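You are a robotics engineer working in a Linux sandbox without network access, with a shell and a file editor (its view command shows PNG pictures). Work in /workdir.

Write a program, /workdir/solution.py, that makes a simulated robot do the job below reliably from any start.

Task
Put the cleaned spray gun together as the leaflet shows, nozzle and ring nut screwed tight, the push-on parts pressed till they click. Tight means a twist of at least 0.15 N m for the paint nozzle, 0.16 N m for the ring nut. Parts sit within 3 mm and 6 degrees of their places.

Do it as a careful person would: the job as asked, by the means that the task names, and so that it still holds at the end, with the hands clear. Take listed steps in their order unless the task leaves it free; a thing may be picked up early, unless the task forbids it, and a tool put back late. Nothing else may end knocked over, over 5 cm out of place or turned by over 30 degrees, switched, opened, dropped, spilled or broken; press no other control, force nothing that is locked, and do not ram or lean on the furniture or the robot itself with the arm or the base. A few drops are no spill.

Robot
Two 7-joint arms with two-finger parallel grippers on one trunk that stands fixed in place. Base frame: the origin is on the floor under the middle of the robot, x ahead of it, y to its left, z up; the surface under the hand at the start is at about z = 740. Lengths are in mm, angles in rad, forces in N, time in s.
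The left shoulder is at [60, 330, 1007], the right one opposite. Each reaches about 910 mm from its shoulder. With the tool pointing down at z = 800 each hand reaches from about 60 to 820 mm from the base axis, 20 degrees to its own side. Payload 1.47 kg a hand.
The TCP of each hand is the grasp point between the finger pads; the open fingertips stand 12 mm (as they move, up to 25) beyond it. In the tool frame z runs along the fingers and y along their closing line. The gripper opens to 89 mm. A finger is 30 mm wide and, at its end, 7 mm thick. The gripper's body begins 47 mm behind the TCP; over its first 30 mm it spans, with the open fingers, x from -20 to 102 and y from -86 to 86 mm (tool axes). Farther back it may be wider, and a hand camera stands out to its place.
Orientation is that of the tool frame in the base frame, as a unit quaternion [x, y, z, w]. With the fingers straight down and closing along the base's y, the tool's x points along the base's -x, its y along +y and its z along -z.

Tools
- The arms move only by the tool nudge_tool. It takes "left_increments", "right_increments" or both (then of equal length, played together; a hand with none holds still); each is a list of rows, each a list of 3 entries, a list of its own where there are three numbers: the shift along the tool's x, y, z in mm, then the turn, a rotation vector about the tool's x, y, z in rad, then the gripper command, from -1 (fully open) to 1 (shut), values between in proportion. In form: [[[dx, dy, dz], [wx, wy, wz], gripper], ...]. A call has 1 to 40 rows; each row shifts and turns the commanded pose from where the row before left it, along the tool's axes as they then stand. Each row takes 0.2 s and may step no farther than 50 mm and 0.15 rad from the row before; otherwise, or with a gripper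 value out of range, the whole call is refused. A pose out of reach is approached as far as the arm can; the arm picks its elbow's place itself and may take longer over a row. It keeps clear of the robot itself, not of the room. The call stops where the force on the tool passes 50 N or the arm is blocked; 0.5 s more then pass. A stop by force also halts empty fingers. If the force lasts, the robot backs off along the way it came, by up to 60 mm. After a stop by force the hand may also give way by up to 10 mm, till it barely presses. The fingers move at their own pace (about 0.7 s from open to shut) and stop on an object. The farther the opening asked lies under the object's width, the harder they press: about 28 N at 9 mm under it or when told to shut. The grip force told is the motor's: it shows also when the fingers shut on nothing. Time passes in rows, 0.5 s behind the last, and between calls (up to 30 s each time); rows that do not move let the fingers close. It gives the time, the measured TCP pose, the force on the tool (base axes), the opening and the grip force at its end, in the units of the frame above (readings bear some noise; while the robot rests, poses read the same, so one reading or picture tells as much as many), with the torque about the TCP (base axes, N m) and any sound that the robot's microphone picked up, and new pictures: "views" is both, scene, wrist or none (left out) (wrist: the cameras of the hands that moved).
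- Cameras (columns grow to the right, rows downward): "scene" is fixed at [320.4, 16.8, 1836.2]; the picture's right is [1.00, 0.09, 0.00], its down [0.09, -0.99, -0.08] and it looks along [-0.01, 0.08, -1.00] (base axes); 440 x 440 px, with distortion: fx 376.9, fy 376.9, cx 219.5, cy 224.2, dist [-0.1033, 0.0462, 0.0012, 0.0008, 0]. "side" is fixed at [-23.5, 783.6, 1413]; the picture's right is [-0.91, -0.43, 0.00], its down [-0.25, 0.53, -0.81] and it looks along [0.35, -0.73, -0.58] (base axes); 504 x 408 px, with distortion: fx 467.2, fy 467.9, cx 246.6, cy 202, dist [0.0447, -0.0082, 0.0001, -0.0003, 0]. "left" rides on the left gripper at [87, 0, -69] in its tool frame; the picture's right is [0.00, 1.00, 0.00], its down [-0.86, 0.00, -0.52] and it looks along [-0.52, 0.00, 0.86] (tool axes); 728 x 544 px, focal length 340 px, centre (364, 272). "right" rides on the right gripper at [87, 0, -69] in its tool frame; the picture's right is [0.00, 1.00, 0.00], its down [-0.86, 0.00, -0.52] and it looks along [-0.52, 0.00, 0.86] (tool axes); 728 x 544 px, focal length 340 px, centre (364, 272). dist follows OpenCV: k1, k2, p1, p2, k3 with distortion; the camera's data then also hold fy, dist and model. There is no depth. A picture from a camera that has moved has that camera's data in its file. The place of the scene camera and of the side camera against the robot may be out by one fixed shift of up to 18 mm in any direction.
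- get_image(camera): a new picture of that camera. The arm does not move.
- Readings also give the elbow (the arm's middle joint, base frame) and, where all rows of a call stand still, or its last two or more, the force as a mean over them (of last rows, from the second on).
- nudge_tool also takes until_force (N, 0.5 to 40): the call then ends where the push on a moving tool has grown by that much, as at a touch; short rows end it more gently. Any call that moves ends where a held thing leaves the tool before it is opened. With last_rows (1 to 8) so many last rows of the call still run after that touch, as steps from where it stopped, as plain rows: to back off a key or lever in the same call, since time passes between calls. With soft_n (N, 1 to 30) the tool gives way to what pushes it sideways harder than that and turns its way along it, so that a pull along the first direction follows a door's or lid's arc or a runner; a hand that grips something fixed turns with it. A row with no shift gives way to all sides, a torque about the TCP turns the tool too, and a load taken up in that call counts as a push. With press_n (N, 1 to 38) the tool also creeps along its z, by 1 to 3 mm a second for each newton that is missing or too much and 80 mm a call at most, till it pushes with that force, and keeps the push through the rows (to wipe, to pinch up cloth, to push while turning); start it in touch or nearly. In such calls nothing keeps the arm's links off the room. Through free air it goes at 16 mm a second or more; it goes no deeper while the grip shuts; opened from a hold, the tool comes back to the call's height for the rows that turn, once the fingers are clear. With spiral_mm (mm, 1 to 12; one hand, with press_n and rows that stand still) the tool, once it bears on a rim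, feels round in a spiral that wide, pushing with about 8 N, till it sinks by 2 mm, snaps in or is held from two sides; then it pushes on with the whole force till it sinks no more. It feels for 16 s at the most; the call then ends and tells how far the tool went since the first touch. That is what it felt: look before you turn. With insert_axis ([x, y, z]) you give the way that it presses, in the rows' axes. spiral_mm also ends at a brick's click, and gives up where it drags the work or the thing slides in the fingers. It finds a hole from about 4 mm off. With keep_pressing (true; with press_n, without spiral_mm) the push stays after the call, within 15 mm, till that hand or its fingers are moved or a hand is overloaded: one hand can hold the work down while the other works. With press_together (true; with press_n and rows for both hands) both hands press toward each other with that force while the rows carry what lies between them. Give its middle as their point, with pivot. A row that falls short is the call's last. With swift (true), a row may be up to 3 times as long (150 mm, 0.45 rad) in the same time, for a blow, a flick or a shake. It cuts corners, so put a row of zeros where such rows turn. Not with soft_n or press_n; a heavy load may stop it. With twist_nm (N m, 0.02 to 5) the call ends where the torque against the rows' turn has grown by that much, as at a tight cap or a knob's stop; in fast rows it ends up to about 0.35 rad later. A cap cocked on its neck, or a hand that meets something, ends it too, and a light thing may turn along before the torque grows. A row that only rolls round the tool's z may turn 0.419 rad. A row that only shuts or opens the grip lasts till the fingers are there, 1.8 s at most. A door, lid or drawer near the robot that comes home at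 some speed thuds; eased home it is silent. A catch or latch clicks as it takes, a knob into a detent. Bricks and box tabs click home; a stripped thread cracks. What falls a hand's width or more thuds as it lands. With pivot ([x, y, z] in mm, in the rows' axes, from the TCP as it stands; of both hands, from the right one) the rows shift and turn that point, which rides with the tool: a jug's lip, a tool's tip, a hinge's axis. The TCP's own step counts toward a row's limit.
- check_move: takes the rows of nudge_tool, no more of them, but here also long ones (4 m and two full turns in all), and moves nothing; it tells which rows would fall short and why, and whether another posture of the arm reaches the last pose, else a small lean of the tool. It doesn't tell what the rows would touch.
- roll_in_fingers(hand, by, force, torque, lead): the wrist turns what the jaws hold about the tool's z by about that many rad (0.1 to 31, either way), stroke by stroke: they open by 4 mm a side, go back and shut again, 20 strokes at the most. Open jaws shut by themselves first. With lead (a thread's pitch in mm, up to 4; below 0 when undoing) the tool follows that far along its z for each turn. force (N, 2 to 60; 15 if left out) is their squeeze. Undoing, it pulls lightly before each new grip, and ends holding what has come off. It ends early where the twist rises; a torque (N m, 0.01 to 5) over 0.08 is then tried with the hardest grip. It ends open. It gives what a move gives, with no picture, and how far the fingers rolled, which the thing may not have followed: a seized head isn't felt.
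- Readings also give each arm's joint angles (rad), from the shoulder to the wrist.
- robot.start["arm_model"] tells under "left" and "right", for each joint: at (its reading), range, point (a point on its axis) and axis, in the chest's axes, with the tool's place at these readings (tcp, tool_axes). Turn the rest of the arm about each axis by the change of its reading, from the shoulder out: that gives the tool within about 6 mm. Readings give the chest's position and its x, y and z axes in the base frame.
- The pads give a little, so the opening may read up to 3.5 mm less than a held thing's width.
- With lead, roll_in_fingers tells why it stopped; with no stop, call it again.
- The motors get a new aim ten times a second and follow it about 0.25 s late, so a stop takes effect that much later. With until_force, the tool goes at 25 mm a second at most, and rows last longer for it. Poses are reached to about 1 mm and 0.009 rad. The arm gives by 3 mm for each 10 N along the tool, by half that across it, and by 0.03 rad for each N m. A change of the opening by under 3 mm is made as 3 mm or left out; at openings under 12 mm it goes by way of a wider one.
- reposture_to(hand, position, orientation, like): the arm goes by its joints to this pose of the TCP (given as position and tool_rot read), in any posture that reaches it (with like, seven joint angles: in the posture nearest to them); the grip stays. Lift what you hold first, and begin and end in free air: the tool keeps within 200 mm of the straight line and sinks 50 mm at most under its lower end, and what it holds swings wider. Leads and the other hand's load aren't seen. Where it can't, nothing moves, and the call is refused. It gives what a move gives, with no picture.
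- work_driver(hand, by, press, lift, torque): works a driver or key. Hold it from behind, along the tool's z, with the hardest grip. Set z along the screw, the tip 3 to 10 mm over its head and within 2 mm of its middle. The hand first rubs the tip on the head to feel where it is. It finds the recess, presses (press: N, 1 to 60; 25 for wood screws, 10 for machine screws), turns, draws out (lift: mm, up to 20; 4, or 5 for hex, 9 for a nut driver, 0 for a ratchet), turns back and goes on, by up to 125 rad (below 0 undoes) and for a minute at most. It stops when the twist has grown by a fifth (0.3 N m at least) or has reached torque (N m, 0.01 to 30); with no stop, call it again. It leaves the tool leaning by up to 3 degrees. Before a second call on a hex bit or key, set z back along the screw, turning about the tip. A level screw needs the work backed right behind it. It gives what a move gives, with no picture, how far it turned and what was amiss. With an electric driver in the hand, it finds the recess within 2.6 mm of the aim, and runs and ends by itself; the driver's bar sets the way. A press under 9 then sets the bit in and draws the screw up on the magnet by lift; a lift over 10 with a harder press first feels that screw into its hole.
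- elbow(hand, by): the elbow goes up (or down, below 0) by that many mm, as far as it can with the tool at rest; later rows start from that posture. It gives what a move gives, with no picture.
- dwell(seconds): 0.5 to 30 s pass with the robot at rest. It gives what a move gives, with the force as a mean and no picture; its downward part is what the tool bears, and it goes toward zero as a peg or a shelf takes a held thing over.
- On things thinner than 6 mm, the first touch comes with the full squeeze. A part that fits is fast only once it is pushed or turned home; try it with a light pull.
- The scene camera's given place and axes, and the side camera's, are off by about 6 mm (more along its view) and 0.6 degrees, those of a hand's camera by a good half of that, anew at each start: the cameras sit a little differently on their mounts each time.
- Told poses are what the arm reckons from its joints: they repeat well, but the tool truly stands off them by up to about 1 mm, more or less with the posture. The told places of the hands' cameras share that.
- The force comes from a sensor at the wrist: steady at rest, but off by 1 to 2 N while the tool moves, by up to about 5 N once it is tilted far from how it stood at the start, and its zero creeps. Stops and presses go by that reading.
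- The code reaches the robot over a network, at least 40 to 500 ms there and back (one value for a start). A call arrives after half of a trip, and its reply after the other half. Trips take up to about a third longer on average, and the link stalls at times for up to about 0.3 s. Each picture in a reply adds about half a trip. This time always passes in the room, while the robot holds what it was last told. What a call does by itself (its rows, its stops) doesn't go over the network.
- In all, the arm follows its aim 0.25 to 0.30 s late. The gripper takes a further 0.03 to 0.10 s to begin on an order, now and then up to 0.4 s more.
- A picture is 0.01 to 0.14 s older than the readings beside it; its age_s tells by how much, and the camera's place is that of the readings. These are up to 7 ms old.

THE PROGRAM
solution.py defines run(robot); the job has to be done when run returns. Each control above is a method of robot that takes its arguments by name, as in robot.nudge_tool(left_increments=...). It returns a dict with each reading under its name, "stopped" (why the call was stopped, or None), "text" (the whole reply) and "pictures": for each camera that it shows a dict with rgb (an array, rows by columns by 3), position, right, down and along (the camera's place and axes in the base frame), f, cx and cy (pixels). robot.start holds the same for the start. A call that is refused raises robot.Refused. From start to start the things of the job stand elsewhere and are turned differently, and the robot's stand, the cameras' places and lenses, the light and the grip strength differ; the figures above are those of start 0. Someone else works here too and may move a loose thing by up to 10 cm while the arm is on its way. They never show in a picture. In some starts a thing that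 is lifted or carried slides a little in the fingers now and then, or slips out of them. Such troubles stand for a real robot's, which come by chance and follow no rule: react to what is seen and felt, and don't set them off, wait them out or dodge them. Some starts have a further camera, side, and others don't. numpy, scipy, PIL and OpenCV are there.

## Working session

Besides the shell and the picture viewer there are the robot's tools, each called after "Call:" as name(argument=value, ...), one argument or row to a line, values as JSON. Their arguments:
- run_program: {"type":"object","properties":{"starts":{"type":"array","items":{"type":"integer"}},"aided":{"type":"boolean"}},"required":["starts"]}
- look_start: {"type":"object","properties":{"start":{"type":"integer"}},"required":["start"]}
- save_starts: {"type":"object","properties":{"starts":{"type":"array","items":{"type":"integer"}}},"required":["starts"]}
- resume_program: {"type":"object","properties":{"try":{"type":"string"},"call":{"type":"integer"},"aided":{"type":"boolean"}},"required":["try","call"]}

Start 0 reads:
time: 0.0
left_position: [464.9, 378.1, 1088.4]
left_tool_rot: [0.0, 1.0, 0.0, 0.0]
left_contact_force: [0.0, 0.0, 0.0]
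left_ft_torque: [0.0, 0.0, 0.0]
left_grip_width: 88.8
left_grasp_force: 0.1
left_joint angles: [-1.278, -0.454, 0.915, 1.929, 0.354, 1.506, 2.702]
left_elbow: [70.9, 223.1, 1284.2]
right_position: [521.9, -81.9, 1061.1]
right_tool_rot: [0.0, 1.0, 0.001, 0.0]
right_contact_force: [0.0, 0.0, 0.0]
right_ft_torque: [0.0, 0.0, 0.0]
right_grip_width: 88.8
right_grasp_force: 0.1
right_joint angles: [0.058, 0.175, 0.485, 1.58, -0.082, 1.407, -2.592]
right_elbow: [154.9, -299.9, 1287.0]
chest position: [0.0, 0.0, 1006.9]
chest axes: [[1.0, 0.0, 0.0], [0.0, 1.0, 0.0], [0.0, 0.0, 1.0]]
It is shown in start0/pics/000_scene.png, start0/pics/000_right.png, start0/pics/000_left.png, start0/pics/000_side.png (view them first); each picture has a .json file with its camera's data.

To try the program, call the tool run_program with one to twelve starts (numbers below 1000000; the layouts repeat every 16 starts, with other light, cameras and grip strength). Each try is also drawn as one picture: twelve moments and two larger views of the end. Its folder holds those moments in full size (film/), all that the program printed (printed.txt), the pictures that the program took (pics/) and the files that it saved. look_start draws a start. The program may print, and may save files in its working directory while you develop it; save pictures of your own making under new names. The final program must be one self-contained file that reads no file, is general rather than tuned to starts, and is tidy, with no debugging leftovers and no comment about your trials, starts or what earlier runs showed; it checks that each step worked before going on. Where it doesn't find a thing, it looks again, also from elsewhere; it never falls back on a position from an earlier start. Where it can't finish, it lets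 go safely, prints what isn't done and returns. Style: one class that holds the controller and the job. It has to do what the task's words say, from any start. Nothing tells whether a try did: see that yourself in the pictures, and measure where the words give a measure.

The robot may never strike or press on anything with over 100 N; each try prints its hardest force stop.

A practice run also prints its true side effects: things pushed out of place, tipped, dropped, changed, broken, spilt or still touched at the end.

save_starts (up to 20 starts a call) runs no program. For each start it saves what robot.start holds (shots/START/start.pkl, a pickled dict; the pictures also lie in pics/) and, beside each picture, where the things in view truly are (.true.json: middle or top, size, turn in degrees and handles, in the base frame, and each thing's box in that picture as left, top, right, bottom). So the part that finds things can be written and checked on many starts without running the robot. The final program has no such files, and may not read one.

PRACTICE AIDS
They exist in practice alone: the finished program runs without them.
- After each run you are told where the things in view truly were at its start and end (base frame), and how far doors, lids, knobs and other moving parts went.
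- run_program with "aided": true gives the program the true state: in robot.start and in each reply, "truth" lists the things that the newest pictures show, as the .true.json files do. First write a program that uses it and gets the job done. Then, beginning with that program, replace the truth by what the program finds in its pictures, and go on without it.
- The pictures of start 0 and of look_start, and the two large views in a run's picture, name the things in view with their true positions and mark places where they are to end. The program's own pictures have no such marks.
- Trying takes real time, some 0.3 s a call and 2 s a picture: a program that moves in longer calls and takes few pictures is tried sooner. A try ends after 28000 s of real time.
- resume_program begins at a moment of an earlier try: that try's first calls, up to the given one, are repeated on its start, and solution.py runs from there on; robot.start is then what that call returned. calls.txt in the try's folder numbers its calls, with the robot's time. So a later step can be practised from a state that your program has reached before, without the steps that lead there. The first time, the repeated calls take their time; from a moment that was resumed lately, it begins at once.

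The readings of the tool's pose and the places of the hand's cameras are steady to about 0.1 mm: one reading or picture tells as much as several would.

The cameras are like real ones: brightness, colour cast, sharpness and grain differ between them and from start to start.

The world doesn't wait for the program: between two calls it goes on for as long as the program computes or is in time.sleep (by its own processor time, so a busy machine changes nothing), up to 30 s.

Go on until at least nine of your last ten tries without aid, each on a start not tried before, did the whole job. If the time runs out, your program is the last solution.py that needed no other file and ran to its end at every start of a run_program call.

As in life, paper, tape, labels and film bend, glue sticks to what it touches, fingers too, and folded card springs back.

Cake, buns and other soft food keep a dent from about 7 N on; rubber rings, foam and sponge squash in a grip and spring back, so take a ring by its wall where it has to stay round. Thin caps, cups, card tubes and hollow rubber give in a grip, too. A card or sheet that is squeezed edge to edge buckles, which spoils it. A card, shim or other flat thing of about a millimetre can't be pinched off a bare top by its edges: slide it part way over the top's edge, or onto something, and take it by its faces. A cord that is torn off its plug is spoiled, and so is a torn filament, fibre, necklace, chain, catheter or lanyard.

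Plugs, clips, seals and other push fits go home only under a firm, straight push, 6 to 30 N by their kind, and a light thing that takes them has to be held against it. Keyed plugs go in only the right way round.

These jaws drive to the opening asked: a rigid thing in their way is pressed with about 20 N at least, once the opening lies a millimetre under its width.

```bash
cd /workdir; ls -laR . | head -60; for f in start0/pics/*.json; do echo $f; cat $f; echo; done
```

```text
.:
total 16
drwxr-xr-x  4 agent agent 4096 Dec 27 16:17 .
drwxr-xr-x 22 root  root  4096 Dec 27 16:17 ..
drwxr-xr-x  2 agent agent 4096 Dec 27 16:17 pics
drwxr-xr-x  3 agent agent 4096 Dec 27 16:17 start0

./pics:
total 8
drwxr-xr-x 2 agent agent 4096 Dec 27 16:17 .
drwxr-xr-x 4 agent agent 4096 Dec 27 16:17 ..

./start0:
total 12
drwxr-xr-x 3 agent agent 4096 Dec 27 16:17 .
drwxr-xr-x 4 agent agent 4096 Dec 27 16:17 ..
drwxr-xr-x 2 agent agent 4096 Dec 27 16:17 pics

./start0/pics:
total 1700
drwxr-xr-x 2 agent agent   4096 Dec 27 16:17 .
drwxr-xr-x 3 agent agent   4096 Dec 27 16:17 ..
-rw-r--r-- 1 agent agent    190 Jan  1  1970 000_left.json
-rw-r--r-- 1 agent agent 548101 Jan  1  1970 000_left.png
-rw-r--r-- 1 agent agent    193 Jan  1  1970 000_right.json
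-rw-r--r-- 1 agent agent 542769 Jan  1  1970 000_right.png
-rw-r--r-- 1 agent agent    272 Jan  1  1970 000_scene.json
-rw-r--r-- 1 agent agent 315308 Jan  1  1970 000_scene.png
-rw-r--r-- 1 agent agent    275 Jan  1  1970 000_side.json
-rw-r--r-- 1 agent agent 304896 Jan  1  1970 000_side.png
start0/pics/000_left.json
{"position": [378.2, 377.0, 1157.7], "right": [0.0001, 1.0, -0.0005], "down": [0.856, 0.0003, 0.517], "along": [0.517, -0.0004, -0.856], "f": 340.5, "cx": 364.0, "cy": 272.0, "age_s": 0.013}
start0/pics/000_right.json
{"position": [435.1, -81.7, 1131.0], "right": [-0.0004, 1.0, 0.0004], "down": [0.8561, 0.0002, 0.5168], "along": [0.5168, 0.0006, -0.8561], "f": 340.5, "cx": 364.0, "cy": 272.0, "age_s": 0.037}
start0/pics/000_scene.json
{"position": [320.4, 16.8, 1836.2], "right": [0.9962, 0.0871, 0.0], "down": [0.0868, -0.9928, -0.0822], "along": [-0.0072, 0.0819, -0.9966], "f": 376.9, "cx": 219.5, "cy": 224.2, "fy": 376.9, "dist": [-0.1033, 0.0462, 0.0012, 0.0008, 0], "model": "radial", "age_s": 0.037}
start0/pics/000_side.json
{"position": [-23.5, 783.6, 1413.0], "right": [-0.9051, -0.4253, 0.0], "down": [-0.2482, 0.5282, -0.8121], "along": [0.3454, -0.735, -0.5836], "f": 467.2, "cx": 246.6, "cy": 202.0, "fy": 467.9, "dist": [0.0447, -0.0082, 0.0001, -0.0003, 0], "model": "radial", "age_s": 0.018}
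```

View /workdir/start0/pics/000_scene.png

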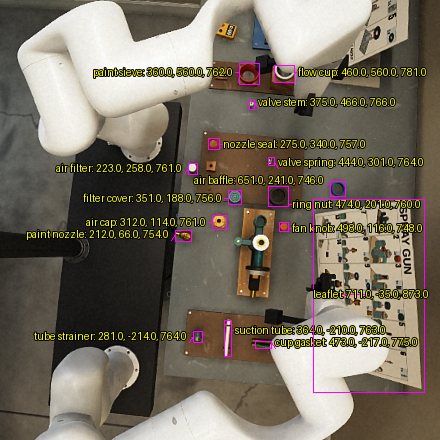

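View /workdir/start0/pics/000_right.png

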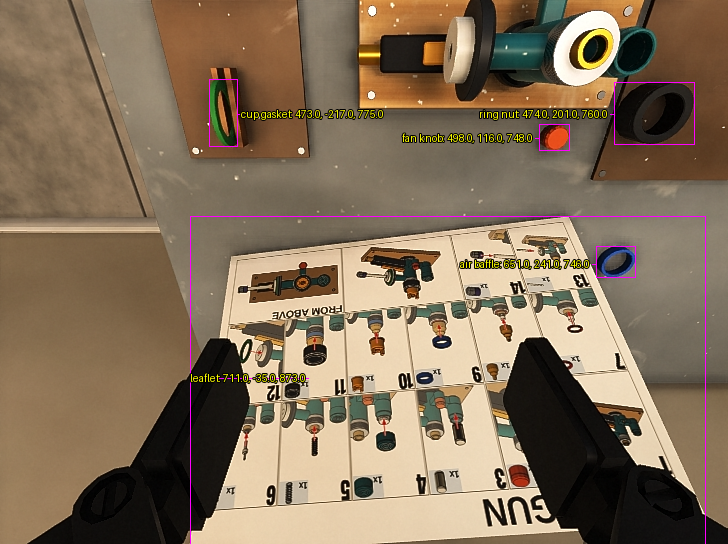

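View /workdir/start0/pics/000_left.png

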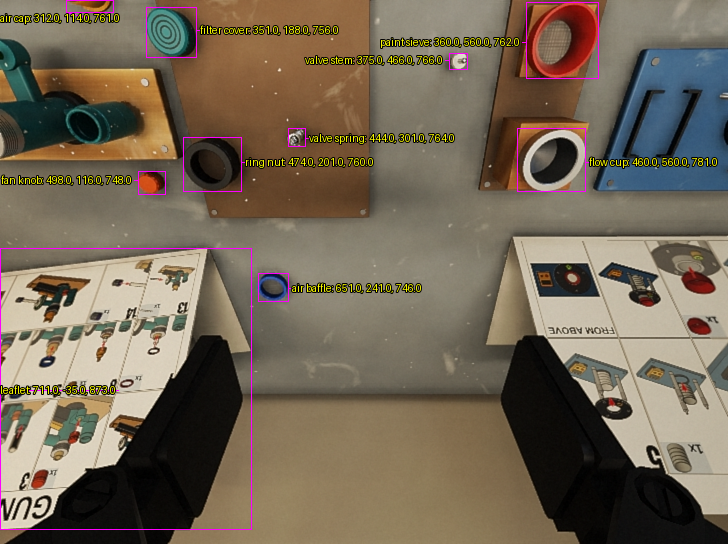

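View /workdir/start0/pics/000_side.png

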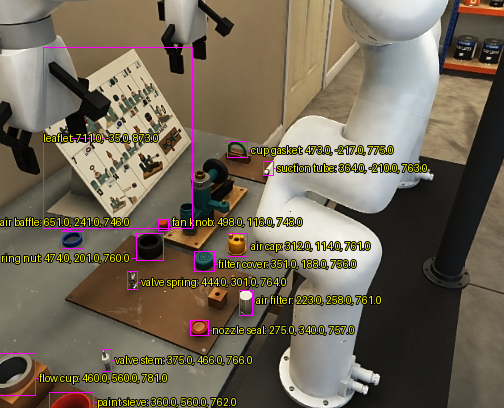

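Call:
save_starts(
  starts=[0,1,2,3,4,5,6,7,8,9,10,11,12,13,14,15],
)

```text
shots/0: start.pkl, pics/000_scene.true.json, pics/000_right.true.json, pics/000_left.true.json, pics/000_side.true.json
shots/1: start.pkl, pics/000_scene.true.json, pics/000_right.true.json, pics/000_left.true.json, pics/000_side.true.json
shots/2: start.pkl, pics/000_scene.true.json, pics/000_right.true.json, pics/000_left.true.json, pics/000_side.true.json
shots/3: start.pkl, pics/000_scene.true.json, pics/000_right.true.json, pics/000_left.true.json, pics/000_side.true.json
shots/4: start.pkl, pics/000_scene.true.json, pics/000_right.true.json, pics/000_left.true.json, pics/000_side.true.json
shots/5: start.pkl, pics/000_scene.true.json, pics/000_right.true.json, pics/000_left.true.json, pics/000_side.true.json
shots/6: start.pkl, pics/000_scene.true.json, pics/000_right.true.json, pics/000_left.true.json, pics/000_side.true.json
shots/7: start.pkl, pics/000_scene.true.json, pics/000_right.true.json, pics/000_left.true.json, pics/000_side.true.json
shots/8: start.pkl, pics/000_scene.true.json, pics/000_right.true.json, pics/000_left.true.json, pics/000_side.true.json
shots/9: start.pkl, pics/000_scene.true.json, pics/000_right.true.json, pics/000_left.true.json, pics/000_side.true.json
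shots/10: start.pkl, pics/000_scene.true.json, pics/000_right.true.json, pics/000_left.true.json, pics/000_side.true.json
shots/11: start.pkl, pics/000_scene.true.json, pics/000_right.true.json, pics/000_left.true.json, pics/000_side.true.json
shots/12: start.pkl, pics/000_scene.true.json, pics/000_right.true.json, pics/000_left.true.json, pics/000_side.true.json
shots/13: start.pkl, pics/000_scene.true.json, pics/000_right.true.json, pics/000_left.true.json, pics/000_side.true.json
shots/14: start.pkl, pics/000_scene.true.json, pics/000_right.true.json, pics/000_left.true.json, pics/000_side.true.json
shots/15: start.pkl, pics/000_scene.true.json, pics/000_right.true.json, pics/000_left.true.json, pics/000_side.true.json
```

```bash
cd /workdir; nproc; free -g; python3 -V; python3 -c "import cv2, scipy, numpy; print(cv2.__version__, scipy.__version__, numpy.__version__)"; pip list 2>/dev/null
```

```text
2
               total        used        free      shared  buff/cache   available
Mem:               3           0           3           0           0           3
Swap:              0           0           0
Python 3.13.15
4.12.0 1.16.1 2.3.5
```

```bash
cd /workdir; ls -R shots/0; cat shots/0/pics/000_scene.true.json; echo; python3 -c "
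import pickle
d=pickle.load(open('shots/0/start.pkl','rb'))
for k,v in d.items():
    if k=='pictures':
        for c,p in v.items(): print(c,{a:(b if a!='rgb' else b.shape) for a,b in p.items()})
    else: print(k,v)
"
```

```text
shots/0:
pics
start.pkl

shots/0/pics:
000_left.json
000_left.png
000_left.true.json
000_right.json
000_right.png
000_right.true.json
000_scene.json
000_scene.png
000_scene.true.json
000_side.json
000_side.png
000_side.true.json
{"time_s": 0.0, "things": [{"name": "valve spring", "centre": [444.0, 301.0, 764.0], "size": [13.0, 13.0, 36.0], "yaw": 54.0, "tilt": 0, "foot_top_z": [746.0, 782.0], "box": [268, 157, 274, 165]}, {"name": "valve stem", "centre": [375.0, 466.0, 766.0], "size": [13.0, 13.0, 51.0], "yaw": -78.0, "tilt": 0, "foot_top_z": [740.0, 791.0], "box": [249, 100, 254, 109]}, {"name": "nozzle seal", "centre": [275.0, 340.0, 757.0], "size": [32.0, 30.0, 4.0], "yaw": -90.0, "tilt": 0, "foot_top_z": [755.0, 759.0], "box": [208, 138, 219, 149]}, {"name": "air baffle", "centre": [651.0, 241.0, 746.0], "size": [41.0, 41.0, 12.0], "yaw": 82.0, "tilt": 0, "foot_top_z": [740.0, 752.0], "box": [330, 181, 345, 196]}, {"name": "air cap", "centre": [312.0, 114.0, 761.0], "size": [41.0, 40.0, 42.0], "yaw": 6.0, "tilt": 0, "foot_top_z": [740.0, 782.0], "box": [212, 215, 226, 229]}, {"name": "air filter", "centre": [223.0, 258.0, 761.0], "size": [24.0, 24.0, 42.0], "yaw": 179.0, "tilt": 0, "foot_top_z": [740.0, 782.0], "box": [188, 163, 197, 174]}, {"name": "paint nozzle", "centre": [212.0, 66.0, 754.0], "size": [30.0, 29.0, 42.0], "yaw": -100.0, "tilt": 90, "foot_top_z": [740.0, 769.0], "box": [175, 230, 191, 241]}, {"name": "ring nut", "centre": [474.0, 201.0, 760.0], "size": [54.0, 54.0, 29.0], "yaw": -40.0, "tilt": 0, "foot_top_z": [746.0, 775.0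], "box": [268, 186, 288, 206]}, {"name": "filter cover", "centre": [351.0, 188.0, 756.0], "size": [38.0, 38.0, 21.0], "yaw": 57.0, "tilt": 0, "foot_top_z": [746.0, 767.0], "box": [228, 190, 241, 204]}, {"name": "fan knob", "centre": [498.0, 116.0, 748.0], "size": [24.0, 24.0, 17.0], "yaw": 22.0, "tilt": 0, "foot_top_z": [740.0, 757.0], "box": [279, 222, 288, 231]}, {"name": "cup gasket", "centre": [473.0, -217.0, 775.0], "size": [58.0, 58.0, 5.0], "yaw": 180.0, "tilt": 90, "foot_top_z": [743.0, 806.0], "box": [255, 341, 271, 348]}, {"name": "suction tube", "centre": [364.0, -210.0, 763.0], "size": [10.0, 10.0, 100.0], "yaw": 0.0, "tilt": 90, "foot_top_z": [757.0, 769.0], "box": [224, 320, 231, 356]}, {"name": "tube strainer", "centre": [281.0, -214.0, 764.0], "size": [21.0, 21.0, 28.0], "yaw": 180.0, "tilt": 90, "foot_top_z": [753.0, 776.0], "box": [193, 331, 202, 342]}, {"name": "leaflet", "centre": [711.0, -35.0, 873.0], "size": [420.0, 193.0, 265.0], "yaw": -83.0, "tilt": 0, "foot_top_z": [740.0, 1005.0], "box": [313, 199, 424, 392]}, {"name": "flow cup", "centre": [460.0, 560.0, 781.0], "size": [58.0, 58.0, 66.0], "yaw": -90.0, "tilt": 0, "foot_top_z": [748.0, 814.0], "box": [274, 65, 294, 82]}, {"name": "paint sieve", "centre": [360.0, 560.0, 762.0], "size": [58.0, 58.0, 28.0], "yaw": -90.0, "tilt": 0, "foot_top_z": [748.0, 776.0], "box": [239, 63, 259, 84]}]}
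stopped None
text time: 0.0
left_position: [464.9, 378.1, 1088.4]
left_tool_rot: [0.0, 1.0, 0.0, 0.0]
left_contact_force: [0.0, 0.0, 0.0]
left_ft_torque: [0.0, 0.0, 0.0]
left_grip_width: 88.8
left_grasp_force: 0.1
left_joint angles: [-1.278, -0.454, 0.915, 1.929, 0.354, 1.506, 2.702]
left_elbow: [70.9, 223.1, 1284.2]
right_position: [521.9, -81.9, 1061.1]
right_tool_rot: [0.0, 1.0, 0.001, 0.0]
right_contact_force: [0.0, 0.0, 0.0]
right_ft_torque: [0.0, 0.0, 0.0]
right_grip_width: 88.8
right_grasp_force: 0.1
right_joint angles: [0.058, 0.175, 0.485, 1.58, -0.082, 1.407, -2.592]
right_elbow: [154.9, -299.9, 1287.0]
chest position: [0.0, 0.0, 1006.9]
chest axes: [[1.0, 0.0, 0.0], [0.0, 1.0, 0.0], [0.0, 0.0, 1.0]]
time 0.0
left_position [464.9, 378.1, 1088.4]
left_tool_rot [0.0, 1.0, 0.0, 0.0]
left_contact_force [0.0, 0.0, 0.0]
left_ft_torque [0.0, 0.0, 0.0]
left_grip_width 88.8
left_grasp_force 0.1
left_joint angles [-1.278, -0.454, 0.915, 1.929, 0.354, 1.506, 2.702]
left_elbow [70.9, 223.1, 1284.2]
right_position [521.9, -81.9, 1061.1]
right_tool_rot [0.0, 1.0, 0.001, 0.0]
right_contact_force [0.0, 0.0, 0.0]
right_ft_torque [0.0, 0.0, 0.0]
right_grip_width 88.8
right_grasp_force 0.1
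right_joint angles [0.058, 0.175, 0.485, 1.58, -0.082, 1.407, -2.592]
right_elbow [154.9, -299.9, 1287.0]
chest position [0.0, 0.0, 1006.9]
chest axes [[1.0, 0.0, 0.0], [0.0, 1.0, 0.0], [0.0, 0.0, 1.0]]
scene {'position': array([ 320.4,   16.8, 1836.2]), 'right': array([0.9962, 0.0871, 0.    ]), 'down': array([ 0.0868, -0.9928, -0.0822]), 'along': array([-0.0072,  0.0819, -0.9966]), 'f': 376.9, 'cx': 219.5, 'cy': 224.2, 'fy': 376.9, 'dist': array([-0.1033,  0.0462,  0.0012,  0.0008,  0.    ]), 'model': 'radial', 'age_s': 0.037, 'rgb': (440, 440, 3)}
right {'position': array([ 435.1,  -81.7, 1131. ]), 'right': array([-4.e-04,  1.e+00,  4.e-04]), 'down': array([8.561e-01, 2.000e-04, 5.168e-01]), 'along': array([ 5.168e-01,  6.000e-04, -8.561e-01]), 'f': 340.5, 'cx': 364.0, 'cy': 272.0, 'age_s': 0.037, 'rgb': (544, 728, 3)}
left {'position': array([ 378.2,  377. , 1157.7]), 'right': array([ 1.e-04,  1.e+00, -5.e-04]), 'down': array([8.56e-01, 3.00e-04, 5.17e-01]), 'along': array([ 5.17e-01, -4.00e-04, -8.56e-01]), 'f': 340.5, 'cx': 364.0, 'cy': 272.0, 'age_s': 0.013, 'rgb': (544, 728, 3)}
side {'position': array([ -23.5,  783.6, 1413. ]), 'right': array([-0.9051, -0.4253,  0.    ]), 'down': array([-0.2482,  0.5282, -0.8121]), 'along': array([ 0.3454, -0.735 , -0.5836]), 'f': 467.2, 'cx': 246.6, 'cy': 202.0, 'fy': 467.9, 'dist': array([ 0.0447, -0.0082,  0.0001, -0.0003,  0.    ]), 'model': 'radial', 'age_s': 0.018, 'rgb': (408, 504, 3)}
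arm_model {'left': {'at': [-1.27793, -0.45344, 0.91403, 1.92824, 0.35483, 1.50692, 2.70194], 'range': [[-3.05433, 3.05433], [-2.02458, 2.05949], [-3.05433, 3.05433], [-0.05236, 3.15905], [-3.05433, 3.05433], [-1.65806, 3.10669], [-3.05433, 3.05433]], 'point': [[60.0, 330.0, 0.0], [60.0, 330.0, 0.0], [22.9, 207.1, 263.4], [71.1, 222.7, 277.4], [396.0, 345.8, 328.1], [396.0, 345.8, 328.1], [464.8, 378.2, 231.1]], 'axis': [[0.0, 0.0, -1.0], [-0.9574, 0.2887, 0.0], [0.1265, 0.4194, -0.8989], [-0.3791, 0.8579, 0.3469], [-0.903, -0.4248, 0.0639], [-0.4257, 0.9049, 0.0002], [0.0001, -0.0001, 1.0]], 'slides': [False, False, False, False, False, False, False], 'tcp': [464.8, 378.2, 81.3], 'tool_axes': [[-1.0, -0.0001, 0.0001], [-0.0001, 1.0, 0.0001], [-0.0001, 0.0001, -1.0]]}, 'right': {'at': [0.05794, 0.17471, 0.4859, 1.5797, -0.08116, 1.40726, -2.59146], 'range': [[-3.05433, 3.05433], [-2.02458, 2.05949], [-3.05433, 3.05433], [-0.05236, 3.15905], [-3.05433, 3.05433], [-1.65806, 3.10669], [-3.05433, 3.05433]], 'point': [[60.0, -330.0, 0.0], [60.0, -330.0, 0.0], [110.9, -327.1, 288.5], [155.1, -299.9, 280.5], [457.1, -121.9, 301.0], [457.1, -121.9, 301.0], [521.8, -82.0, 204.0]], 'axis': [[0.0, 0.0, 1.0], [-0.0579, 0.9983, 0.0], [0.1736, 0.0101, 0.9848], [-0.5103, 0.8562, 0.0812], [0.8407, 0.5165, -0.1625], [-0.5233, 0.8522, 0.0011], [-0.0003, 0.0011, -1.0]], 'slides': [False, False, False, False, False, False, False], 'tcp': [521.8, -81.8, 54.2], 'tool_axes': [[-1.0, -0.0005, 0.0003], [-0.0005, 1.0, 0.0011], [-0.0003, 0.0011, -1.0]]}}
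```

```bash
cd /workdir; mkdir -p tmp; cat > tmp/mont.py <<'EOF'
import pickle, numpy as np, cv2, json
for cam in ['scene']:
    ims=[]
    for s in range(16):
        d=pickle.load(open(f'shots/{s}/start.pkl','rb'))
        im=d[cam]['rgb'][:,:,::-1].copy()
        im=cv2.resize(im,(440,440))
        cv2.putText(im,str(s),(5,25),0,1,(0,255,255),2)
        ims.append(im)
        print(s,[k for k in d if k in('scene','side','left','right')], d['left_position'], d['right_position'], d['scene']['position'], d['scene']['rgb'].shape, d['left']['rgb'].shape, d['left']['f'], d['right']['f'])
    for k in range(4):
        m=np.vstack([np.hstack(ims[4*k:4*k+2]),np.hstack(ims[4*k+2:4*k+4])])
        cv2.imwrite(f'tmp/scene{k}.png',cv2.resize(m,None,fx=1.6,fy=1.6,interpolation=cv2.INTER_CUBIC))
for s in range(16):
    print('start',s)
    th={}
    for c in ['scene','left','right','side']:
        try:
            for t in json.load(open(f'shots/{s}/pics/000_{c}.true.json'))['things']: th[t['name']]=t
        except Exception as e: pass
    for n in sorted(th):
        t=th[n]; print('   ',n,t['centre'],t['size'],t['yaw'],t['tilt'],t['foot_top_z'],{k:v for k,v in t.items() if k not in('name','centre','size','yaw','tilt','foot_top_z','box')} or '')
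EOF
python3 tmp/mont.py
```

```text
Traceback (most recent call last):
  File "/workdir/tmp/mont.py", line 6, in <module>
    im=d[cam]['rgb'][:,:,::-1].copy()
       ~^^^^^
KeyError: 'scene'
```

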